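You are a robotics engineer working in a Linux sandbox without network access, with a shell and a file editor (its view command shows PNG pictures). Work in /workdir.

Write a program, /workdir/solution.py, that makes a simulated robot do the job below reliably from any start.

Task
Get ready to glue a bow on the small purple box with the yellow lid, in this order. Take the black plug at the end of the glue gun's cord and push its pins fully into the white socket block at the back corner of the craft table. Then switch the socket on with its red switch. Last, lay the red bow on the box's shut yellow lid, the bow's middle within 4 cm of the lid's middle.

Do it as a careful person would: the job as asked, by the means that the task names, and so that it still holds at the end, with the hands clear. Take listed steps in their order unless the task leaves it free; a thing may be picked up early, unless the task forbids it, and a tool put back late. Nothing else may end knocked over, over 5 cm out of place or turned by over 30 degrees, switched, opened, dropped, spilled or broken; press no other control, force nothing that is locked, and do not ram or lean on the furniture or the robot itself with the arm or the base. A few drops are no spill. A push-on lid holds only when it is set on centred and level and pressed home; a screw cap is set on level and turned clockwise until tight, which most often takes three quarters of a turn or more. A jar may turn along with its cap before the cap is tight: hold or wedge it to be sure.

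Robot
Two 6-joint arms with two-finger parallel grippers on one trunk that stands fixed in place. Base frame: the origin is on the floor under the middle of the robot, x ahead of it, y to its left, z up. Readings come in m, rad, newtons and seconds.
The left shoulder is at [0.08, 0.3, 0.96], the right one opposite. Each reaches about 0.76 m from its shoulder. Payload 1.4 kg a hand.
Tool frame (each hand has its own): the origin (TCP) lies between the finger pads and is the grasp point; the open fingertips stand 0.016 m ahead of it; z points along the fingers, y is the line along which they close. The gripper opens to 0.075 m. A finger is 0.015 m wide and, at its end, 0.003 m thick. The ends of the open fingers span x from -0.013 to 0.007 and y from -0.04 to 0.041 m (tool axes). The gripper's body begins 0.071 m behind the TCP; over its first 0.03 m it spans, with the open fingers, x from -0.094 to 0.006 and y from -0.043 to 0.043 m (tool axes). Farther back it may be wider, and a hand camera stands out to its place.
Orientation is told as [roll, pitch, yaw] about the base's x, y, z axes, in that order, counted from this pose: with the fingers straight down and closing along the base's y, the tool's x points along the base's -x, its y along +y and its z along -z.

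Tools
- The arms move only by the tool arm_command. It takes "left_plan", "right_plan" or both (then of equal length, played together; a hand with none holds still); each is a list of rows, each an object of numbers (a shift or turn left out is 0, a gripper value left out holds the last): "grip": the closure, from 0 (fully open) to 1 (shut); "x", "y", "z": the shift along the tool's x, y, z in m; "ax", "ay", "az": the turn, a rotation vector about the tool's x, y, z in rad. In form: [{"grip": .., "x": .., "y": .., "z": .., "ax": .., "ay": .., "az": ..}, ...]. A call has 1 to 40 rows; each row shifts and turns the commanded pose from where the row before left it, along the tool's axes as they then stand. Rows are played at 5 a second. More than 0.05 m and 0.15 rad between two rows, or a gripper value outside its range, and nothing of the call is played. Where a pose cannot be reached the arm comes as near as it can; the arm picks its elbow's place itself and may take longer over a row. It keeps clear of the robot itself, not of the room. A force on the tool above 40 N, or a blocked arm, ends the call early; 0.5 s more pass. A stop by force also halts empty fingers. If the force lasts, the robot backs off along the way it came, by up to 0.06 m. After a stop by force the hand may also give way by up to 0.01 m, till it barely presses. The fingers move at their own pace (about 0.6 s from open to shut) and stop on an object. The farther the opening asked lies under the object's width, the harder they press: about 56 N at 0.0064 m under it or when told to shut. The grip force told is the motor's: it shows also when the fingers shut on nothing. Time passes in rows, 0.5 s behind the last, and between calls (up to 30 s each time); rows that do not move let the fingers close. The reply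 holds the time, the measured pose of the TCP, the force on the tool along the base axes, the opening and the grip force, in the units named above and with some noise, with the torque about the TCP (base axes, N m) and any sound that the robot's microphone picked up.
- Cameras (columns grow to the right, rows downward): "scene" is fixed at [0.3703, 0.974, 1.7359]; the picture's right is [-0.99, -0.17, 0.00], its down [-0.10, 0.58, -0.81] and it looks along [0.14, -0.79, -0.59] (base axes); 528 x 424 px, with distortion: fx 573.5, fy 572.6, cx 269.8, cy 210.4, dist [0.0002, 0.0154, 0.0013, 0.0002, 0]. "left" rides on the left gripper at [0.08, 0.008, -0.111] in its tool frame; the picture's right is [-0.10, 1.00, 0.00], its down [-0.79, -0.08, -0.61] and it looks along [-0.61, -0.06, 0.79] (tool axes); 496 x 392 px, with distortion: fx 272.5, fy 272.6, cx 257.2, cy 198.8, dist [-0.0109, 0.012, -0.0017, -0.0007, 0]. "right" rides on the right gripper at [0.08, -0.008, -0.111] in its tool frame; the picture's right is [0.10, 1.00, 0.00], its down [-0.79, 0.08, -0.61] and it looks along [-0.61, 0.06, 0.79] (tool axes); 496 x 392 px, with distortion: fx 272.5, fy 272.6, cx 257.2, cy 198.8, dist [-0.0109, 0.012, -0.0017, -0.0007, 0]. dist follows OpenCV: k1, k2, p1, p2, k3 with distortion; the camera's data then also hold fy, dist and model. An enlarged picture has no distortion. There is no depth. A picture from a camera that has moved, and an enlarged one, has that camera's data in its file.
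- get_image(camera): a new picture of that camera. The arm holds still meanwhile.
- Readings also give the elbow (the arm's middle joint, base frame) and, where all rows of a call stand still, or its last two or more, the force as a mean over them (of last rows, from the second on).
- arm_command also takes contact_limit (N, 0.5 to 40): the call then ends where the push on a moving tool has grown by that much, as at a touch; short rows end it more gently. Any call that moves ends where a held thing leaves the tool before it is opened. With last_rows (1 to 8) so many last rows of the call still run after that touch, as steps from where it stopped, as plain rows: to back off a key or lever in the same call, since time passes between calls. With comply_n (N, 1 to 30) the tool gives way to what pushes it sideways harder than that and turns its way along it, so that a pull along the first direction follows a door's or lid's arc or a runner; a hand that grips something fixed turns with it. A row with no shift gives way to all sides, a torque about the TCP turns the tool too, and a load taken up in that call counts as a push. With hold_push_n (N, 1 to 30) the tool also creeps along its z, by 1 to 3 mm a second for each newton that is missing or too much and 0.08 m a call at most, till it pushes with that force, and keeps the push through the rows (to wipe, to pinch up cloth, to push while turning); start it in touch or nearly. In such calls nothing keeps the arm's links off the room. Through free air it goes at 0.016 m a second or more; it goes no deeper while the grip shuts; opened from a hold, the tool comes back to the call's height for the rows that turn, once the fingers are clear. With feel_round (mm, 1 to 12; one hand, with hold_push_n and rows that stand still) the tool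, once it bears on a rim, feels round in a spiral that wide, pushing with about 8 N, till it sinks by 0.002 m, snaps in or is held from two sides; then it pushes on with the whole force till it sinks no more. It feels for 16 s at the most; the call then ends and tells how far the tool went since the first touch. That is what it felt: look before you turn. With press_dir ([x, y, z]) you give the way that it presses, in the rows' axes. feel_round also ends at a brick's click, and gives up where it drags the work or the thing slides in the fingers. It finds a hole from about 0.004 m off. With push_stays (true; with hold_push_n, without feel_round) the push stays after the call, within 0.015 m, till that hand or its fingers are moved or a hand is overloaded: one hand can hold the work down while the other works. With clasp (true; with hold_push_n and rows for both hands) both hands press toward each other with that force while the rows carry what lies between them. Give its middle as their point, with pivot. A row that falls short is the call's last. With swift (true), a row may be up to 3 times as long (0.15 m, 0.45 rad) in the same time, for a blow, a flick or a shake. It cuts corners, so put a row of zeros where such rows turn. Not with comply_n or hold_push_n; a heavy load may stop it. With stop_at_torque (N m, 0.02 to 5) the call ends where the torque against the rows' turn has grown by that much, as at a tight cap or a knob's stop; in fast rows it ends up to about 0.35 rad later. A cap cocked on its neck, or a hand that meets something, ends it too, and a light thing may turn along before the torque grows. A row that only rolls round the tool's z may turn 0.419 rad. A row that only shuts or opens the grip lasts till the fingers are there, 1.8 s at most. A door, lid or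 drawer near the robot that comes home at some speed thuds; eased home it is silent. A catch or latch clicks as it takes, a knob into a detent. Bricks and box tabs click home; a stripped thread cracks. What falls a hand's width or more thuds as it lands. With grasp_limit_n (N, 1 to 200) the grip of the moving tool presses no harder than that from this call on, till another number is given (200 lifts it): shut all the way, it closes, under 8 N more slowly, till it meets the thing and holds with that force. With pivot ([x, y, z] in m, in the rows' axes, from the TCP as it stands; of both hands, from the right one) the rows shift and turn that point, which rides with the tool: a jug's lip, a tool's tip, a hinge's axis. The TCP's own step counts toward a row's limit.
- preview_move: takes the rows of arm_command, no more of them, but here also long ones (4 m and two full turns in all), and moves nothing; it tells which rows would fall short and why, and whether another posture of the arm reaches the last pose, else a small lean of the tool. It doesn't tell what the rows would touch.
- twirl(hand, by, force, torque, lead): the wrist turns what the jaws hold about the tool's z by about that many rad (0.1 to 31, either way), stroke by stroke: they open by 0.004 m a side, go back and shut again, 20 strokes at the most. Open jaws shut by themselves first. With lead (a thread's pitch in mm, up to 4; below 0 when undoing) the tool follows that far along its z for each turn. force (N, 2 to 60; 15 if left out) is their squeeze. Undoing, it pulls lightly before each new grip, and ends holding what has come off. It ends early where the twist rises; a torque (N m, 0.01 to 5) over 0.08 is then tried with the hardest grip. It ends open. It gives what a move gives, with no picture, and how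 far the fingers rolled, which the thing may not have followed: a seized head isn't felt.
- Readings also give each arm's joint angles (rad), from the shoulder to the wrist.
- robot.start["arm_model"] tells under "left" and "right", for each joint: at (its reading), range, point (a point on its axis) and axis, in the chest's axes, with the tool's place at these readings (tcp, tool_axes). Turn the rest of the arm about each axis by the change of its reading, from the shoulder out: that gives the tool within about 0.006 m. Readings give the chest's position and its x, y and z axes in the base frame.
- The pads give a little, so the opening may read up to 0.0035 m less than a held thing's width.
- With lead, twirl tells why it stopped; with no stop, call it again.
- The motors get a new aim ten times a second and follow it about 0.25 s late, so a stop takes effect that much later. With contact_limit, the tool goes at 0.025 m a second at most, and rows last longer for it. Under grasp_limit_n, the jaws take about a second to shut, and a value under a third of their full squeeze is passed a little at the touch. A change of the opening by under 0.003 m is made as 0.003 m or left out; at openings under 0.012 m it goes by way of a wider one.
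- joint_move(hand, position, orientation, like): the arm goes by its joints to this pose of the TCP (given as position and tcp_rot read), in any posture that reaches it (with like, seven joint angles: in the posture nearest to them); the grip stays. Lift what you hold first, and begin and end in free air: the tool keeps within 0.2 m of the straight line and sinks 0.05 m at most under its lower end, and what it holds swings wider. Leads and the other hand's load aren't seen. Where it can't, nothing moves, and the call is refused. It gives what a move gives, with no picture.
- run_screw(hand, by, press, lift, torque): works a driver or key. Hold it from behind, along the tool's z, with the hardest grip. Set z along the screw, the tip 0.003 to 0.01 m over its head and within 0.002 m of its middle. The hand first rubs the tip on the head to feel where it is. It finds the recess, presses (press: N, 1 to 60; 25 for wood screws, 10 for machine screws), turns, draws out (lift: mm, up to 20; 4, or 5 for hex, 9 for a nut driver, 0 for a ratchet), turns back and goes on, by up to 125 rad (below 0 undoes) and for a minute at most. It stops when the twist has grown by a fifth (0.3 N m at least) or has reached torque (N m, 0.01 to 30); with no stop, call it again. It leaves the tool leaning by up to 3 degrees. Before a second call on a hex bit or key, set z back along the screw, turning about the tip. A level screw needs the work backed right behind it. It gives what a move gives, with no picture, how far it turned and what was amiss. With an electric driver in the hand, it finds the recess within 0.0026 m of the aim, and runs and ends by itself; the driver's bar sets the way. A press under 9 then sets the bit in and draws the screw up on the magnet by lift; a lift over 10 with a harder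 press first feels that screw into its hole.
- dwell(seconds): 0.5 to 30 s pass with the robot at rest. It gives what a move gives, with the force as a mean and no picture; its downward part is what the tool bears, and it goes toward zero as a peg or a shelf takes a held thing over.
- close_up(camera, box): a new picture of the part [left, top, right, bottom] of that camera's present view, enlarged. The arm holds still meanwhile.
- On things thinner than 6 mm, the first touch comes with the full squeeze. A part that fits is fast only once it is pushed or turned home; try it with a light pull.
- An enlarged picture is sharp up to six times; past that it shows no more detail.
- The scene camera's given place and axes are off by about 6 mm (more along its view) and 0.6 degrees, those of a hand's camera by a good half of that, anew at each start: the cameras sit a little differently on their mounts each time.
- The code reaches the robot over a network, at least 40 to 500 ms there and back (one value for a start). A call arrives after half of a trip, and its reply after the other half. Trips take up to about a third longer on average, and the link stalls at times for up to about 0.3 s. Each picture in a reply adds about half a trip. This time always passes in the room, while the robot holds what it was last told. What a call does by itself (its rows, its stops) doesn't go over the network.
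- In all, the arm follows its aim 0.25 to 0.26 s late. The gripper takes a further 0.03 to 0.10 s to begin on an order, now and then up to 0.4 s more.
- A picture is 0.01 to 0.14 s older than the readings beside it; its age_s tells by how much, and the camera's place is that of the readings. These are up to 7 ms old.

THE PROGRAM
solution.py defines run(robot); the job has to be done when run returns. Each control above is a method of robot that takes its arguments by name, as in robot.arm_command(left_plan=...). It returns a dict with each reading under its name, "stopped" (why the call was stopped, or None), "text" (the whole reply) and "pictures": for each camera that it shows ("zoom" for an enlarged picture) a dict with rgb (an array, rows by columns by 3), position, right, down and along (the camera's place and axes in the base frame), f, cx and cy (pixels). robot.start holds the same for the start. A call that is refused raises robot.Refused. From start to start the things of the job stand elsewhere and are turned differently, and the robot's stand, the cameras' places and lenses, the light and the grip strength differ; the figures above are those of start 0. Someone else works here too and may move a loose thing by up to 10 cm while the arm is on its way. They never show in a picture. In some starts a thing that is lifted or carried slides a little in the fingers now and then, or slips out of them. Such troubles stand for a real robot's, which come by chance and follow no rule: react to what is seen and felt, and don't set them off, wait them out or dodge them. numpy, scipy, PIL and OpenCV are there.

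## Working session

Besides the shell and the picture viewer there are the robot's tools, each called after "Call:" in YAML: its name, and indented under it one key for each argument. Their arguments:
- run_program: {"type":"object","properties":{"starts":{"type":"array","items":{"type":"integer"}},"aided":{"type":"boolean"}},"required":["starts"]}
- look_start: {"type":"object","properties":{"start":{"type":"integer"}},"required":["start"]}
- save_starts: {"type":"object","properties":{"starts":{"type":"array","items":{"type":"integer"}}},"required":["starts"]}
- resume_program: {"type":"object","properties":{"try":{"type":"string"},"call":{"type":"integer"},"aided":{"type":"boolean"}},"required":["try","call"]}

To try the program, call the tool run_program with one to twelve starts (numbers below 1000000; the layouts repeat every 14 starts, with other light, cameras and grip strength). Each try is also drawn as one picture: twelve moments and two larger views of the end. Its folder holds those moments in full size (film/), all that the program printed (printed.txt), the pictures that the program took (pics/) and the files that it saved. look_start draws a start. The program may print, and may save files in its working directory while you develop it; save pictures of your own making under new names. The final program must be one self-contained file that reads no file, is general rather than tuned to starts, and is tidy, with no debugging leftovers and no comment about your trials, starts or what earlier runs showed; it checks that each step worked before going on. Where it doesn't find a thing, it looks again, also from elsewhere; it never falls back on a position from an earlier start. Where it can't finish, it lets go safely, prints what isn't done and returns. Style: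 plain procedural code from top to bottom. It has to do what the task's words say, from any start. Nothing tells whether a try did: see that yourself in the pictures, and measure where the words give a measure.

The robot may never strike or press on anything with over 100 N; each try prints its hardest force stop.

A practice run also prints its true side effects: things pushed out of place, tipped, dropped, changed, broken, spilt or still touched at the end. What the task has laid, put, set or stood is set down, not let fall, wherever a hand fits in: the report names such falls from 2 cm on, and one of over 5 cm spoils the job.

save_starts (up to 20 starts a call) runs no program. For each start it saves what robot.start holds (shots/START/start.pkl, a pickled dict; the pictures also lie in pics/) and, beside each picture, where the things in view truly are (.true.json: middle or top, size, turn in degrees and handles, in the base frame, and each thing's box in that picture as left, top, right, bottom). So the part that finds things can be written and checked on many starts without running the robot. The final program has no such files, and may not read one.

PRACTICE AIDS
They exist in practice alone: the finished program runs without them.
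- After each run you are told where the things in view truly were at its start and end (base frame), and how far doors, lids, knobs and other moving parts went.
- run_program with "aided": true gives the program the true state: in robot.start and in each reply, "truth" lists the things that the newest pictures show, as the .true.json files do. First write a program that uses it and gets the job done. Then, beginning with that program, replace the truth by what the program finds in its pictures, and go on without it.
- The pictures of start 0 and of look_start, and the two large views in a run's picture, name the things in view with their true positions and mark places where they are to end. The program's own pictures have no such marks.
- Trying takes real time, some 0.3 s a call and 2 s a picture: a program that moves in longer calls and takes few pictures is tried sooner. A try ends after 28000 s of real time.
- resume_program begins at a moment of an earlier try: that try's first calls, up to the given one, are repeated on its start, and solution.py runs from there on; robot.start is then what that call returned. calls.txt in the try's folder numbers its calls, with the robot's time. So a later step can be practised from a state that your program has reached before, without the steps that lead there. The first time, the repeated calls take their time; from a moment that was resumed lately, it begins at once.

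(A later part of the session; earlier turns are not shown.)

```bash
cd /workdir; cat src/20*.py src/30*.py src/40*.py
```

```text
# ---------------------------------------------------------------- pictures

def camera_pose(picture):
    """A camera's place, and its right, down and along axes as rows."""
    axes = np.array([picture['right'], picture['down'], picture['along']], float)
    return np.array(picture['position'], float), Rotation.from_matrix(axes).as_matrix()


def make_view(picture, camera):
    """A picture without distortion, with its camera's corrected pose (and the tool's, for a hand)."""
    rgb, f, c = picture['rgb'], picture['f'], np.array([picture['cx'], picture['cy']])
    if picture.get('dist') is not None:
        given = np.array([[f, 0, c[0]], [0, picture['fy'], c[1]], [0, 0, 1]])
        plain = np.array([[f, 0, c[0]], [0, f, c[1]], [0, 0, 1]])
        maps = cv2.initUndistortRectifyMap(given, np.array(picture['dist'], float), None, plain,
                                           rgb.shape[1::-1], cv2.CV_32FC1)
        rgb = cv2.remap(rgb, *maps, cv2.INTER_LINEAR, borderMode=cv2.BORDER_REPLICATE)
    t, R = camera_pose(picture)
    if camera in arms:
        arm = arms[camera]
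        R = R @ arm['turn'].T
        t = pose(camera)[0] + R.T @ arm['lens_axes'] @ arm['lens']
    return dict(rgb=cv2.GaussianBlur(rgb.astype(np.float32), (0, 0), 0.7), R=R, t=t, f=f, c=c, camera=camera)


def tool_of(view):
    arm = arms[view['camera']]
    R = view['R'].T @ arm['lens_axes']
    return view['t'] - R @ arm['lens'], R


def moved(view, x):
    """The view with its camera turned by x[:3] and shifted by x[3:6]."""
    return dict(view, R=view['R'] @ turn(x[:3]).T, t=view['t'] + x[3:6])


def correct_readings(view, better):
    """Take over a better pose of a hand's camera as the correction of that hand's readings."""
    arm = arms[view['camera']]
    arm['turn'] = turn(turn_vector(better['R'].T @ view['R'] @ arm['turn']))
    arm['shift'] = arm['shift'] + tool_of(better)[0] - tool_of(view)[0]


def project(view, points):
    d = (points - view['t']) @ view['R'].T
    return view['c'] + view['f'] * d[..., :2] / np.maximum(d[..., 2:], 1e-3)


def on_level(view, pixels, z):
    """Where the rays through these pixels meet a level plane."""
    rays = np.concatenate([(pixels - view['c']) / view['f'], np.ones(pixels.shape[:-1] + (1,))], -1) @ view['R']
    return view['t'] + rays * (z - view['t'][2]) / np.minimum(rays[..., 2:], -1e-3)


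def sample(image, pixels):
    if image.ndim == 3:
        return np.stack([sample(image[..., k], pixels) for k in range(3)], -1)
    return map_coordinates(image, [pixels[..., 1], pixels[..., 0]], order=1, mode='nearest')


def in_picture(view, pixels):
    return np.all((pixels > 2) & (pixels < np.array(view['rgb'].shape[1::-1]) - 3), axis=-1)


def whole_view(camera):
    return make_view(call('get_image', camera=camera)['pictures'][camera], camera)


def close_view(camera, point, radius):
    """An enlarged picture of what lies within a radius of a point."""
    lens = make_view(dict(state['cameras'][camera], dist=None), camera)
    if camera in arms:
        p, R = pose(camera)
        lens.update(t=p + R @ arms[camera]['lens'], R=arms[camera]['lens_axes'] @ R.T)
    size = np.array(lens['rgb'].shape[1::-1])
    depth = max((point - lens['t']) @ lens['R'][2], 0.01)
    half = size * np.clip(radius * lens['f'] / depth / size[1], 1 / 12, 0.49)
    middle = np.clip(project(lens, point), half, size - half)
    box = [int(v) for v in np.r_[middle - half, middle + half]]
    return make_view(call('close_up', camera=camera, box=box)['pictures']['zoom'], camera)


def measure_mount(hand):
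    """Find where a hand's camera truly sits, by where it shows the open fingers. Returns whether they showed."""
    view = whole_view(hand)
    p, R = tool_of(view)
    corners = p + (FINGER_OUTLINE + [0, FULL_OPENING / 2, 0]) * [[[1, 1, 1]], [[1, -1, 1]]] @ R.T
    points = np.linspace(corners[:, :-1], corners[:, 1:], 13)[1::2]
    outward = unit(np.diff(project(view, corners), axis=1))[..., ::-1] * [[[1, -1]], [[-1, 1]]]
    bright, offset = view['rgb'].max(2) / white_of(view).mean(), np.zeros(3)
    for count, step, width in ((12, 0.001, 2), (5, 0.00025, 1.2)):
        grid = np.mgrid[(slice(-count, count + 1),) * 3].reshape(3, -1).T
        offsets = offset + (grid * [step, step, 2 * step]) @ view['R']
        pixels = project(view, points - offsets[:, None, None, None])
        contrast = sample(bright, pixels + width * outward) - sample(bright, pixels - width * outward)
        score = np.sqrt(np.maximum(contrast, 0)).mean((1, 2, 3))
        offset = offsets[score.argmax()]
    trace('mount', hand, score.max(), view['R'] @ offset * 1000, (arms[hand]['lens'] + R.T @ offset) * 1000)  #D
    if score.max() > 0.42:
        arms[hand]['lens'] += R.T @ offset
    return score.max() > 0.42


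def look_pose(hand, point, distance, swing=0):
    """A tool pose from which the hand's camera sees a point clear of the fingers, as steeply as can be reached."""
    arm = arms[hand]
    azimuth = heading(point - arm['points'][0]) + swing
    sight = arm['lens'] + distance * unit(np.array([0, -0.33, 1])) @ arm['lens_axes']
    for lean in range(27, 60, 4):
        R = leaning(azimuth, lean)
        if room(hand, point - R @ sight, R) > 0.05:
            break
    return point - R @ sight, R


def colour_mask(view, name):
    r, g, b = np.moveaxis(view['rgb'] / white_of(view), -1, 0)
    if name == 'red':
        return (r > 1.9 * g) & (r > 1.7 * b) & (g < 1.45 * b) & (r > 0.22)
    if name == 'yellow':
        return (g > 2 * b) & (g > 0.68 * r) & (r > 0.95 * g) & (r > 0.22)
    return np.maximum(np.maximum(r, g), b) < 0.42


def white_of(view):
    """The colour of the room's white surfaces in this picture."""
    pixels = view['rgb'][::4, ::4].reshape(-1, 3)
    pale = pixels[(pixels.min(1) > 0.65 * pixels.max(1)) & (pixels.min(1) > 70)]
    return np.median(pale, 0) if len(pale) > 100 else np.full(3, 140.0)


def blobs(view, mask, z, area, cell=0.002, join=0.0, thin=0.0):
    """The patches of a mask as they lie on a level plane, within area = (x0, x1, y0, y1).

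    Gaps narrower than join are closed, and parts narrower than thin are left out.
    """
    x, y = np.meshgrid(np.arange(*area[:2], cell), np.arange(*area[2:], cell), indexing='ij')
    grid = np.stack([x, y, np.full_like(x, z)], -1)
    pixels = project(view, grid)
    plan = ((sample(mask.astype(np.float32), pixels) > 0.5) & in_picture(view, pixels)).astype(np.uint8)
    for operation, width in ((cv2.MORPH_CLOSE, join), (cv2.MORPH_OPEN, thin)):
        if width:
            disc = cv2.getStructuringElement(cv2.MORPH_ELLIPSE, (int(width / cell) | 1,) * 2)
            plan = cv2.morphologyEx(plan, operation, disc)
    count, labels, stats, _ = cv2.connectedComponentsWithStats(plan)
    found = []
    for i in range(1, count):
        if stats[i, cv2.CC_STAT_AREA] >= 8:
            points = grid[labels == i]
            spread, directions = np.linalg.eigh(np.cov(points[:, :2].T))
            width, length = np.sqrt(12 * np.maximum(spread, 0))
            found.append(dict(at=points.mean(0), area=len(points) * cell ** 2, length=length, width=width,
                              heading=heading(directions[:, 1]), points=points))
    return found


def around(point, radius):
    return point[0] - radius, point[0] + radius, point[1] - radius, point[1] + radius


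def search(hand, spots, recognise, what):
    """Look with the scene camera, then with the hand's from several places, till a thing is recognised."""
    for spot in [None] + spots + [None]:
        if spot is not None:
            cross_over(hand, *look_pose(hand, np.array(spot), 0.36), 1.0)
        found = recognise(whole_view('scene' if spot is None else hand))
        if found is not None:
            return found
    raise GiveUp(what + ' was not found')


# ---------------------------------------------------------------- the socket
# A socket is a dict: 'at' is the middle of its face, 'axes' has x toward ON and y along the holes.

def see_holes(view, near, radius):
    """The socket, known by two dark holes in line with the red rocker; None if they don't show."""
    grey = view['rgb'].mean(2)
    ground = cv2.medianBlur(grey.astype(np.uint8), 31)
    area = around(near, radius)
    holes = [b['at'] for b in blobs(view, grey < 0.65 * ground, FACE_Z, area, 0.0005)
             if b['width'] > 0.003 and b['length'] < 0.011]
    rockers = [b['at'] for b in blobs(view, colour_mask(view, 'red'), FACE_Z + 0.007, area) if b['area'] > 2e-4]
    for one in holes:
        for other in holes:
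            span, middle = one - other, (one + other) / 2
            rocker = middle + span * ROCKER_AT[1] / (2 * PIN_OFFSET)
            if 0.015 < np.linalg.norm(span) < 0.025 and any(np.linalg.norm(r - rocker) < 0.02 for r in rockers):
                return dict(at=middle, axes=about_z(heading(span) - 90), holes=np.array([one, other]))
    return None


def recognise_socket(view):
    for blob in blobs(view, colour_mask(view, 'red'), FACE_Z + 0.007, (0.3, 0.85, 0.05, 0.7)):
        if 1.5e-4 < blob['area'] < 2.5e-3:
            socket = see_holes(close_view(view['camera'], blob['at'], 0.11), blob['at'], 0.13)
            if socket is not None:
                return socket
    return None


def fit_socket(view, socket, x, slack):
    """The view with its camera moved (from x on) so that the ring and the holes fall on their pictures.

    slack is how far the camera may be turned from its reading (rad). None if the ring doesn't show.
    """
    grey, white = view['rgb'].mean(2), white_of(view).mean()
    angles = np.radians(np.r_[np.arange(0, 360, 4), np.arange(0, 720, 24)])
    is_ring = np.arange(len(angles)) < 90
    outward = np.c_[np.cos(angles), np.sin(angles), 0 * angles]
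    side = np.where(is_ring, 0, np.where(angles < 6.28, 1, -1))
    centres = socket['at'] + side[:, None] * PIN_OFFSET * socket['axes'][:, 1]
    radii = np.where(is_ring, RING_RADIUS, HOLE_RADIUS)
    index = np.arange(len(angles))

    for reach in (0.008, 0.003, 0.0012, 0.0007):
        steps = np.linspace(-1, 1, 81) * np.where(is_ring, reach, min(reach, 0.0015))[:, None]

        def pixels_at(offset):
            distances = radii[:, None] + steps + offset
            return project(moved(view, x), centres[:, None] + outward[:, None] * distances[..., None])

        pixels = pixels_at(0)
        inner, outer = sample(grey, pixels_at(-0.0012)), sample(grey, pixels_at(0.0012))
        line = np.minimum(inner, outer) - sample(grey, pixels) - np.abs(inner - outer) / 2
        rim = (sample(grey, pixels_at(0.0003)) - sample(grey, pixels_at(-0.0003))) * (reach < 0.004)
        strength = np.where(is_ring[:, None], line * (inner > 0.5 * white), rim * (inner < 0.6 * outer))
        best = strength.argmax(1)
        seen = pixels[index, best]
        good = (strength[index, best] > 0.035 * white) & in_picture(view, seen)
        if (good & is_ring).sum() < 25:
            return None

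        def misfit(x):
            trial = moved(view, x)
            edge = centres + unit(on_level(trial, seen, FACE_Z) - centres) * radii[:, None]
            along = unit(project(trial, edge + 0.01 * np.cross(UP, edge - centres)) - project(trial, edge))
            off = project(trial, edge) - seen
            return (off[:, 0] * along[:, 1] - off[:, 1] * along[:, 0])[good]

        x = robust_fit(misfit, x, [slack] * 3 + [0.02] * 3, max(0.4, 400 * reach))
    error = np.abs(misfit(x))[is_ring[good]]
    trace('ring', (error < 0.7).sum(), good[90:].sum(), np.degrees(x[:3]), x[3:] * 1000)  #D
    return moved(view, x) if (error < 0.7).sum() >= 28 else None


def robust_fit(misfit, x, slack, scale):
    """Least squares that makes light of misfits over scale (px); x is held near zero within slack."""
    def residuals(step):
        error = misfit(x + step) / scale
        return np.r_[np.sign(error) * np.sqrt(np.log1p(error ** 2)) * 0.6, (x + step) / slack]
    return x + least_squares(residuals, 0 * x, x_scale=slack, max_nfev=25).x


def sight_socket(socket, fresh=False):
    """Look at the socket with the left hand and correct its readings by it. Returns the view, or None.

    With fresh, the socket's place is taken anew from the picture too.
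    """
    view = close_view('left', socket['at'] + socket['axes'] @ ROCKER_AT / 3, 0.09)
    seen = see_holes(view, socket['at'], 0.14)
    if seen is None:
        return None
    if fresh:
        socket.update(at=seen['at'], axes=seen['axes'])
    holes = socket['at'] + np.outer([PIN_OFFSET, -PIN_OFFSET], socket['axes'][:, 1])
    pixels = project(view, seen['holes'])
    x = least_squares(lambda x: np.r_[(project(moved(view, x), holes) - pixels).ravel(), x[:3] / 0.05, x[3:] / 0.02],
                      np.zeros(6)).x
    better = fit_socket(view, socket, x, 0.08)
    if better is None:
        return None
    correct_readings(view, better)
    if fresh:
        drift = arms['left']['shift'] * [1, 1, 0]
        socket['at'], better['t'] = socket['at'] - drift, better['t'] - drift
        arms['left']['shift'] -= drift
    socket['correction'] = {key: arms['left'][key].copy() for key in ('turn', 'shift')}
    return better


def find_socket():
    socket = search('left', [(0.62, 0.35, FACE_Z), (0.55, 0.25, FACE_Z), (0.6, 0.48, FACE_Z)],
                    recognise_socket, 'the socket')
    for distance, swing in ((0.22, 0), (0.26, 15), (0.2, -15), (0.3, 0)):
        state['shelf_x'] = socket['at'][0] + SHELF_EDGE
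        cross_over('left', *look_pose('left', socket['at'], distance, swing), 0.97)
        if sight_socket(socket, fresh=True) is not None:
            trace('socket', socket['at'], heading(socket['axes'][:, 0]), np.degrees(turn_vector(arms['left']['turn'])), arms['left']['shift'], truth('table socket'))  #D
            return socket
    raise GiveUp('the socket could not be measured')


# ---------------------------------------------------------------- seeing the plug
# A plug is a pair: the middle of its body, and its axes.

BODY_POINTS = 100
ROD_PARTS = np.array([[(0, PIN_OFFSET, -0.0205), (PIN_RADIUS, PIN_RADIUS, 0.0105)],     # middles and half sizes
                      [(0, -PIN_OFFSET, -0.0205), (PIN_RADIUS, PIN_RADIUS, 0.0105)],
                      [(-0.026, 0, 0.002), (0.012, SLEEVE_RADIUS, SLEEVE_RADIUS)]])


def outline(view, plug, at, half, radius, count):
    """Points on the silhouette of a rounded box of the plug (plug axes), with their normals in the picture."""
    centre, axes = plug
    eye = axes.T @ (view['t'] - centre) - at
    sight = -unit(eye)
    across = unit(np.cross(sight, [0.3, 0.5, 0.81]))
    angles = np.linspace(0, 2 * np.pi, 241)[:, None]
    normals = ring = np.cos(angles) * across + np.sin(angles) * np.cross(sight, across)
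    for _ in range(5):
        sine = np.minimum((np.abs(normals) @ (half - radius) + radius) / np.linalg.norm(eye), 0.9)[:, None]
        normals = ring * np.sqrt(1 - sine ** 2) - sight * sine
    points = at + np.sign(normals) * (half - radius) + radius * normals
    way = np.r_[0, np.cumsum(np.linalg.norm(np.diff(project(view, centre + points @ axes.T), axis=0), axis=1))]
    stops = (np.arange(count) + 0.5) * way[-1] / count
    points, normals = (np.stack([np.interp(stops, way, v[:, k]) for k in range(3)], 1) for v in (points, normals))
    return points, unit((normals @ axes.T @ view['R'].T)[:, :2])


def plug_edges(view, plug, reach):
    """The outlines of the body, pins and sleeve, and how strong an edge the picture has along their normals."""
    centre, axes = plug
    points, normals = outline(view, plug, np.zeros(3), PLUG_HALF, PLUG_ROUND, BODY_POINTS)
    body = project(view, centre + points @ axes.T).astype(np.float32)
    for at, half in ROD_PARTS:
        rod, facing = outline(view, plug, at, half, half.min(), 30)
        free = [cv2.pointPolygonTest(body, tuple(u), True) < -4 for u in project(view, centre + rod @ axes.T).tolist()]
        free &= rod[:, 0] > SLEEVE_END
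        points, normals = np.vstack([points, rod[free]]), np.vstack([normals, facing[free]])
    pixels = project(view, centre + points @ axes.T)
    scale = view['f'] / ((centre - view['t']) @ view['R'][2])
    steps = np.arange(-int(2 * reach * scale) - 5, int(2 * reach * scale) + 6) / 2
    colours = sample(view['rgb'], pixels[:, None] + steps[:, None] * normals[:, None]) / white_of(view)
    inner, outer = colours[:, :-6], colours[:, 6:]
    like_metal = np.minimum(inner, outer).mean(2) > 0.35
    like_black = np.where(outer.mean(2) > inner.mean(2), 1, 0.4) * (inner.min(2) < 0.85)
    on_pin = (np.arange(len(points)) >= BODY_POINTS) & (points[:, 0] > -0.01)
    strength = np.sqrt(((outer - inner) ** 2).mean(2)) * np.where(on_pin[:, None], like_metal, like_black)
    return points, normals, pixels, steps[3:-3], strength * in_picture(view, pixels)[:, None]


def shift_plug(view, plug, reach):
    """Where, up to reach across the view and a little nearer or farther, the body's outline meets most edges."""
    centre, axes = plug
    depth = (centre - view['t']) @ view['R'][2]
    grid = np.arange(-reach, reach + 1e-6, 0.0005) * view['f'] / depth
    shifts = np.stack(np.meshgrid(grid, grid), -1).reshape(-1, 2)
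    places = []
    for nearer in (0.92, 0.96, 1, 1.04, 1.08):
        trial = view['t'] + (centre - view['t']) * nearer
        _, normals, _, steps, strength = plug_edges(view, (trial, axes), 1.6 * reach)
        votes = cv2.blur(np.minimum(strength[:BODY_POINTS], 0.15), (7, 1))
        columns = np.clip(((shifts @ normals[:BODY_POINTS].T - steps[0]) * 2 + 0.5).astype(int), 0, len(steps) - 1)
        score = votes[np.arange(BODY_POINTS), columns].sum(1)
        places.append((score.max(), trial + shifts[score.argmax()] @ view['R'][:2] * depth * nearer / view['f']))
    return max(places, key=lambda place: place[0])[1]


def settle_plug(view, plug, slack):
    """Draw the outline onto the edges near it. Returns the plug, the share of its body that fits, and a merit.

    The body alone looks much the same in several poses, so the merit counts the pins' tips and the sleeve too.
    """
    (centre, axes), x = plug, np.zeros(6)
    scale = view['f'] / ((centre - view['t']) @ view['R'][2])
    for near in (0.0025, 0.0015, 0.001, 0.0005, 0.0004)[int(max(slack) < 0.15):]:
        points, normals, pixels, steps, strength = plug_edges(view, (centre + x[:3], axes @ turn(x[3:])), near)
        peak = np.clip(strength.argmax(1), 1, len(steps) - 2)
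        before, top, after = (strength[np.arange(len(peak)), peak + k] for k in (-1, 0, 1))
        good = (top > 0.035) & (top >= before) & (top >= after)
        offset = steps[peak] + (before - after) / np.minimum(4 * (before - 2 * top + after), -1e-9)
        seen = pixels + offset[:, None] * normals

        def misfit(x):
            return ((project(view, centre + x[:3] + points @ (axes @ turn(x[3:])).T) - seen) * normals).sum(1) * good

        x = robust_fit(misfit, x, np.r_[[0.01] * 3, slack], max(0.5, 0.4 * near * scale))
    fits = good & (np.abs(misfit(x)) < 1)
    marks = fits[(points[:, 2] < PIN_TIPS[2] + 0.004) | (points[:, 0] < -PLUG_HALF[0] - 0.001)]
    share = fits[:BODY_POINTS].mean()
    return (centre + x[:3], axes @ turn(x[3:])), share, share + 0.03 * (marks - 0.4).sum()


def fit_plug(view, guesses, reach, slack):
    """Fit the plug to a close view from guesses up to reach off. Returns the best, and the share of it that fits.

    slack is how far it may be turned from a guess about its own axes (rad).
    """
    fits = [settle_plug(view, (shift_plug(view, guess, reach), guess[1]), slack) for guess in guesses]
    return max(fits, key=lambda fit: fit[2])[:2]


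def shape_guesses(view, near, floor, pitch):
    """The poses, resting on a floor at this pitch, in which the plug's shape best covers what is dark."""
    level = floor - (about_y(pitch) @ PIN_TIPS)[2]
    near = on_level(view, project(view, near), level)
    scale = view['f'] / ((near - view['t']) @ view['R'][2])
    shrink = min(1, 1200 / scale)
    size = int(0.04 * scale * shrink)
    dark = np.pad(cv2.resize(colour_mask(view, 'black').astype(np.float32), None, fx=shrink, fy=shrink,
                             interpolation=cv2.INTER_AREA), size)
    covers, poses = [], []
    for yaw in range(0, 360, 10):
        axes, shape = about_z(yaw) @ about_y(pitch), np.zeros((2 * size + 1,) * 2, np.uint8)
        for at, half in ((np.zeros(3), PLUG_HALF), ROD_PARTS[-1]):
            polygon = project(view, near + outline(view, (near, axes), at, half, 0.005, 24)[0] @ axes.T)
            cv2.fillPoly(shape, [np.int32(((polygon - project(view, near)) * shrink + size) * 16)], 1, shift=4)
        border = cv2.dilate(shape, np.ones((int(0.006 * scale * shrink) | 1,) * 2)) - shape
        _, cover, _, pixel = cv2.minMaxLoc(cv2.matchTemplate(dark, np.float32(shape - 1.0 * border), cv2.TM_CCORR))
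        covers.append(cover / shape.sum())
        poses.append((on_level(view, (np.array(pixel) + 0.5) / shrink - 0.5, level), axes))
    peaks = (covers >= np.roll(covers, 1)) & (covers >= np.roll(covers, -1)) & (np.array(covers) > 0.6)
    return [poses[i] for i in np.argsort(covers)[::-1] if peaks[i]][:4]


def see_plug(view, near, socket):
    """The plug's pose from a close view: on its pins, or tipped onto either end. None if it doesn't show."""
    floor = ground(near, socket)
    for pitches, least in (((0,), 0.82), ((0, 45, -42), 0.68)):
        guesses = [guess for pitch in pitches for guess in shape_guesses(view, near, floor, pitch)]
        if guesses:
            (centre, axes), share = fit_plug(view, guesses, 0.004, [0.08, 0.12, 0.2])
            trace('see_plug', len(guesses), share, centre, heading(axes[:, 1]) - 180, -np.degrees(np.arcsin(axes[2, 0])), truth('glue gun plug'))  #D
            if share > least and abs(centre[2] - floor - 0.03) < 0.045:
                return centre, axes
    return None


def ground(points, socket):
    """The height of what lies under these points: the chest, the socket block or the table."""
    offsets = ((points - socket['at']) @ socket['axes'])[..., :2]
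    on_block = np.all(np.abs(offsets - BLOCK_AT) < BLOCK_HALF, axis=-1)
    return np.where(offsets[..., 1] < CHEST_EDGE, CHEST_Z, np.where(on_block, FACE_Z, TABLE_Z))


def recognise_plug(view, socket):
    dark = colour_mask(view, 'black')
    for floor in (CHEST_Z, TABLE_Z, FACE_Z):
        found = [b for b in blobs(view, dark, floor + 0.028, (0.15, 0.8, -0.25, 0.6), join=0.004, thin=0.018)
                 if 6e-4 < b['area'] < 4.5e-3 and ground(b['at'], socket) == floor]
        for blob in sorted(found, key=lambda b: abs(b['area'] - 1.9e-3))[:3]:
            plug = see_plug(close_view(view['camera'], blob['at'], 0.055), blob['at'], socket)
            if plug is not None:
                return plug
    return None
```

```bash
cd /workdir; cat src/50*.py src/60*.py
```

```text
# ---------------------------------------------------------------- plugging in

GRASP_AT = np.array([-0.005, 0, 0.008])     # the TCP in the plug's axes: the fingertips stay above its underside


def find_plug(socket, attempt):
    """Find the plug, and measure it from close above with the left hand."""
    def recognise(view):
        return recognise_plug(view, socket)

    spots = [socket['at'] + socket['axes'] @ [x, y, 0] for x, y in ((-0.18, -0.27), (-0.12, -0.05), (-0.1, -0.32),
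                                                                    (-0.25, -0.38), (-0.26, -0.1))]
    for swing in np.roll([0, 20, -20, 10], -attempt):
        near = search('left', spots, recognise, 'the plug')[0]
        cross_over('left', *look_pose('left', near, 0.21, swing), 0.97)
        plug = see_plug(close_view('left', near, 0.065), near, socket) or recognise(whole_view('left'))
        if plug is not None:
            return plug
    raise GiveUp('the plug could not be measured')


def grasp_pose(plug, lean):
    """The tool's pose round a plug whose x points away from the hand."""
    return plug[0] + plug[1] @ GRASP_AT, plug[1] @ leaning(0, lean)


def over_socket(socket, lean, height):
    """The tool's pose with the plug, held at this lean, upright at a height over the holes."""
    return grasp_pose((socket['at'] + height * UP - PIN_TIPS, socket['axes']), lean)


def margin(p, R, socket):
    """How far the left arm's joints are from their limits at this pose; negative if the hand would meet the ground."""
    balls, radii = hand_balls(p, R, FULL_OPENING)
    return room('left', p, R) if R[2, 2] < -0.5 and np.all(balls[:, 2] - radii > ground(balls, socket)) else -1.0


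def turned(plug, degrees):
    return plug[0], plug[1] @ about_z(degrees)


def direct_grasp(plug, socket, least):
    """The best grasp that also serves at the socket: the side that the hand comes from (0 or 180), and its lean."""
    options = []
    for lean in range(36, 54, 3):
        at_socket = room('left', *over_socket(socket, lean, 0.03))
        for side, liking in ((0, 0.15), (180, 0)):
            at_plug = margin(*grasp_pose(turned(plug, side), lean), socket)
            if at_plug > least and at_socket > 0.3:
                options.append((min(at_plug, 0.4) + 2 * min(at_socket, 0.45) + liking - 0.02 * lean, side, lean))
    return max(options)[1:] if options else None


def passing_grasp(plug, socket, home):
    """A grasp with which the plug can be set down at home, turned so as to have a direct grasp there.

    Returns the side, the lean and the tool's pose at home.
    """
    place = home + (plug[0][2] - ground(plug[0], socket)) * UP
    for least in (0.4, 0.2, 0.08):
        for yaw in sorted(range(-120, 121, 20), key=abs):
            ends, options = (plug, (place, about_z(yaw) @ plug[1])), []
            if direct_grasp(ends[1], socket, least) is not None:
                for side in (0, 180):
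                    for lean in range(-30, 100, 10):
                        poses = [grasp_pose(turned(end, side), lean) for end in ends]
                        options.append((min(margin(*end, socket) for end in poses), side, lean, poses[1]))
            if options and max(options)[0] > least:
                return max(options)[1:]
    raise GiveUp('no grasp of the plug can be reached')


def grasp_plug(plug, lean):
    """Bring the open fingers round the plug under the camera's eye and shut them. Returns the plug in tool axes."""
    def short_of_plug(back):
        p, R = grasp_pose(plug, lean)
        return p + back * unit(UP - R[:, 2]), R

    grip('left', FULL_OPENING)
    p, R = short_of_plug(0.07)
    cross_over('left', p, R, max(p[2] + 0.03, CARRYING_Z['left']))
    back, reach = 0.07, 0.02
    for _ in range(9):
        view = close_view('left', plug[0], 0.03 + reach)
        plug, share = fit_plug(view, [plug], reach, [0.04, 0.04, 0.06])
        p, R = grasp_pose(plug, lean)
        error = p - pose('left')[0]
        trace('grasp', back, share, error * 1000, np.degrees(turn_vector(R @ pose('left')[1].T)), plug[0], truth('glue gun plug'))  #D
        if share < 0.45:
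            return None
        if np.all(np.abs(error @ plug[1]) < [0.003, 0.002, 0.002]):
            break
        if back:
            back, reach = max(back - 0.035, 0), 0.01
            travel('left', *short_of_plug(back), pace=0.012)
        else:
            nudge('left', 0.8 * error)
    p, R = tool_of(view)
    take_hold('left')
    trace('gap', state['left_finger_gap'], state['left_finger_force'])  #D
    return (R.T @ (plug[0] - p) * [1, 0, 1], leaning(0, lean).T) if holds_plug() else None


def holds_plug():
    return 0.031 < state['left_finger_gap'] < 0.039


def held_plug(view, held, anew):
    """Measure the plug between the fingers (with anew, wherever it may have slid). Returns it in tool axes, or None."""
    p, R = tool_of(view)
    square = about_y(np.degrees(np.arctan2(held[1][0, 2], held[1][2, 2]))) @ np.diag([1.0, np.sign(held[1][1, 1]), 1])
    guesses = [(p + R @ held[0], R @ square @ about_y(pitch)) for pitch in (range(-18, 19, 6) if anew else [0])]
    (centre, axes), share = fit_plug(view, guesses, 0.01 if anew else 0.003, [0.012, 0.08, 0.012])
    trace('held', share, R.T @ (centre - p) * 1000, np.degrees(turn_vector(square.T @ R.T @ axes)), np.degrees(np.arctan2(held[1][0, 2], held[1][2, 2])))  #D
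    return (R.T @ (centre - p), R.T @ axes) if share > 0.55 else None


def plug_over_socket(socket, held, anew=False):
    """One look at the held plug and the socket.

    Returns the plug in tool axes and its pin tips from the holes, or twice None if it has slid out of sight.
    """
    p, R = pose('left')
    centre = p + R @ held[0]
    view = close_view('left', (centre + socket['at']) / 2, 0.028 + 0.4 * (centre[2] - FACE_Z))
    better = fit_socket(view, socket, np.zeros(6), 0.015)
    if better is not None:
        correct_readings(view, better)
        view = better
    held = held_plug(view, held, anew) or (None if anew else held_plug(view, held, True))
    if held is None or not holds_plug():
        return None, None
    p, R = tool_of(view)
    tips = socket['axes'].T @ (p + R @ (held[0] + held[1] @ PIN_TIPS) - socket['at'])
    trace('tips', tips * 1000, np.degrees(turn_vector(R @ held[1] @ socket['axes'].T)), 'true', true_tips(), 'lag', (arms['left']['aim'] - joints('left')) * 1000)  #D
    return held, tips


def upright_pose(socket, held, tips):
    R = socket['axes'] @ held[1].T
    return socket['at'] + socket['axes'] @ tips - R @ (held[0] + held[1] @ PIN_TIPS), R


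def cord_crosses(socket):
    """Whether the hand's camera shows the cord across the socket's face."""
    view = close_view('left', socket['at'], 0.055)
    found = blobs(view, colour_mask(view, 'black'), FACE_Z, around(socket['at'], 0.036), 0.001)
    trace('cord', [round(float(b['length']), 3) for b in found])  #D
    return any(b['length'] > 0.015 for b in found)


def carry_plug(socket, side, lean):
    """Bring the held plug over the socket, coming in from the front. Returns whether it got there.

    A cord that leaves the plug's far end may trail back under the pins; it is then lifted off to the side.
    """
    p, R = over_socket(socket, lean, 0.06)
    front = np.r_[(p + socket['axes'] @ [-0.11, -0.05, 0])[:2], CARRYING_Z['left']]
    stopped = rise('left', CARRYING_Z['left']) or travel('left', front, R)
    arms['left'].update({key: value.copy() for key, value in socket['correction'].items()})
    detour = [p + 0.1 * UP, p + socket['axes'] @ [-0.02, 0.1, 0.08], p]
    for way in ([p], detour, detour):
        if stopped or any(travel('left', point, R) for point in way) or not holds_plug():
            return False
        if side == 0 or not cord_crosses(socket):
            return True
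    return False


def lower_pins(socket, held, aim):
    """From just above, set the pins down at aim (from the holes) and work them in. Returns whether they went in."""
    steps_on_face, pressed = 0, False
    for _ in range(26):
        held, tips = plug_over_socket(socket, held)
        if held is None:
            return False
        off = np.linalg.norm(tips[:2])
        if tips[2] < -0.006 and off < 0.004 and pressed:
            return True
        if steps_on_face > 7 or steps_on_face and off > 0.009:
            return False
        pressed = tips[2] < -0.003 and off < 0.004 and not pressed
        if pressed:
            press('left', 16)
            continue
        error = aim - tips[:2]
        swing = 0.5 * turn_vector(socket['axes'] @ (pose('left')[1] @ held[1]).T)
        if tips[2] > 0.002:
            ready = abs(error[0]) < 0.002 and abs(error[1]) < 0.0008
            step = [0.6 * error[0], 0.6 * error[1], -0.005 if tips[2] > 0.011 else -0.003 * (ready or tips[2] > 0.007)]
        else:
            step, swing = [-tips[0] * (0.3 if tips[0] < 0 else 1), 0.6 * error[1], -0.0025], 0 * swing
            steps_on_face += 1
        if nudge('left', socket['axes'] @ step, swing):
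            return False
    return False


def enter_holes(socket, held):
    """Bring the pins into the holes. Returns whether they went in.

    They are set down a little short of the holes, since the hand slides forward as it bears down.
    """
    for aim in np.array([(-1.5, 0), (-3, 0), (-1.5, 0), (-2, 1), (-2, -1), (-5, 0), (0, 0), (-2, 0)]) / 1000:
        held, _ = plug_over_socket(socket, held, anew=True)
        if held is None:
            return False
        p, R = upright_pose(socket, held, np.r_[aim, 0.022])
        if margin(p - 0.03 * UP, R, socket) < 0.1 or np.linalg.norm(held[0]) > 0.02:
            return False
        if travel('left', p, R, pace=0.01):
            return False
        if lower_pins(socket, held, aim):
            return True
        p, R = pose('left')
        travel('left', p + 0.02 * UP, R, pace=0.01)
        renew_aim('left')
    return False


def snapped():
    return any('snap' in sound for sound in heard)


def pointing(socket):
    """Tool axes for work at the socket, with the fingers as steep as can be reached there."""
    leans = [lean for lean in range(33, 54, 3) if room('left', *over_socket(socket, lean, 0.03)) > 0.4]
    return socket['axes'] @ leaning(0, min(leans, default=54))


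def poke(socket, point, newtons):
    """Press on a point with the shut fingertips."""
    R = pointing(socket)
    p = point - R @ FINGERTIP
    grip('left', 0)
    travel('left', p + 0.035 * UP, R, pace=0.015)
    travel('left', p + 0.014 * UP, R, pace=0.007)
    sounds = len(heard)
    if touch_down('left', p, 0.018) and len(heard) == sounds:
        trace('poke', (pose('left')[0] - p) * 1000)  #D
        press('left', newtons)
    travel('left', pose('left')[0] + 0.03 * UP, R, pace=0.015)
    renew_aim('left')


def plug_stands_out(socket):
    """How far the plug stands out of the socket, seen from close by; None if its pins are not in the holes."""
    travel('left', socket['at'] + 0.08 * UP - 0.005 * socket['axes'][:, 0], pointing(socket), pace=0.015)
    view = close_view('left', socket['at'] + 0.015 * UP, 0.05)
    better = fit_socket(view, socket, np.zeros(6), 0.015)
    if better is not None:
        correct_readings(view, better)
        view = better
    guesses = [turned((socket['at'] + 0.018 * UP, socket['axes']), side) for side in (0, 180)]
    (centre, _), share = fit_plug(view, guesses, 0.012, [0.02, 0.05, 0.02])
    sight = centre - view['t']
    offset = view['t'] + sight * ((socket['at'] - view['t'])[:2] @ sight[:2]) / (sight[:2] @ sight[:2]) - socket['at']
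    trace('in socket', share, offset * 1000, (centre - socket['at']) * 1000, truth('glue gun plug'))  #D
    if share < 0.5 or np.linalg.norm(offset[:2]) > 0.003 or np.linalg.norm((centre - socket['at'])[:2]) > 0.01:
        return None
    return offset[2] - PLUG_HALF[2] if offset[2] < 0.028 else None


def seat_plug(socket):
    """See that the plug is home, pressing on its top while it isn't. Returns whether it is."""
    for newtons in (36, 39, 42, 46, None):
        gap = plug_stands_out(socket)
        if gap is None:
            return False
        if gap < (0.003 if snapped() else 0.001):
            return True
        if newtons is not None:
            poke(socket, socket['at'] + (gap + 2 * PLUG_HALF[2]) * UP - 0.002 * socket['axes'][:, 0], newtons)
    return False


def plug_in(socket):
    """Plug in. A plug that lies awkwardly, has slid in the fingers or does not go home is taken anew."""
    home = None
    for attempt in range(8):
        heard.clear()
        plug = find_plug(socket, attempt)
        if home is None:
            home = np.r_[plug[0][:2], ground(plug[0], socket)]
        grasp = direct_grasp(plug, socket, 0.05)
        side, lean, goal = (*grasp, None) if grasp else passing_grasp(plug, socket, home)
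        trace('choice', side, lean, goal and (goal[0], heading(goal[1][:, 1]) - 90))  #D
        held = grasp_plug(turned(plug, side), lean)
        if held is not None and goal is not None:
            set_down('left', *goal)
            let_go('left')
        elif held is not None and carry_plug(socket, side, lean) and enter_holes(socket, held):
            for newtons in (35, 38):
                if holds_plug() and not snapped():
                    press('left', newtons)
                    trace('pressed', newtons, snapped())  #D
            let_go('left')
            if seat_plug(socket):
                return
        else:
            put_back('left')
    raise GiveUp('the plug would not go in')


# ---------------------------------------------------------------- the switch

def see_rocker(socket):
    """Look at the rocker. Returns where its middle lies, and whether it is on.

    Its far end is raised when it is off, so its picture then reaches farther over the socket's face.
    """
    rocker, axes = socket['at'] + socket['axes'] @ ROCKER_AT, socket['axes']
    travel('left', rocker + 0.075 * UP, pointing(socket), pace=0.015)
    view = close_view('left', rocker, 0.045)
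    found = [b['points'] for b in blobs(view, colour_mask(view, 'red'), FACE_Z, around(rocker, 0.05), 0.0005)
             if b['area'] > 2e-5]
    if not found:
        return rocker, False
    (near, right, _), (far, left, _) = np.percentile((np.vstack(found) - rocker) @ axes, [0.5, 99.5], axis=0)
    eye = (view['t'] - rocker) @ axes
    raised = eye[2] * (far - near - ROCKER_LENGTH) / (far - eye[0])
    trace('rocker', np.array([near, far, right, left]) * 1000, 'raised', raised * 1000, truth('socket switch'))  #D
    ahead = np.clip(near + ROCKER_LENGTH / 2, -0.007, 0.007)
    return rocker + axes @ [ahead, (left + right) / 2, 0], raised < 0.0025


def switch_on(socket):
    heard.clear()
    rocker, _ = see_rocker(socket)
    for attempt, (ahead, newtons) in enumerate(((0.014, 8), (0.008, 12), (0.019, 12), (0.002, 14), (0.012, 20))):
        poke(socket, rocker + socket['axes'] @ [ahead, 0, 0.006], newtons)
        rocker, on = see_rocker(socket)
        if on and (attempt > 1 or any('click' in sound for sound in heard)):
            return
    raise GiveUp('the switch does not go over')
```

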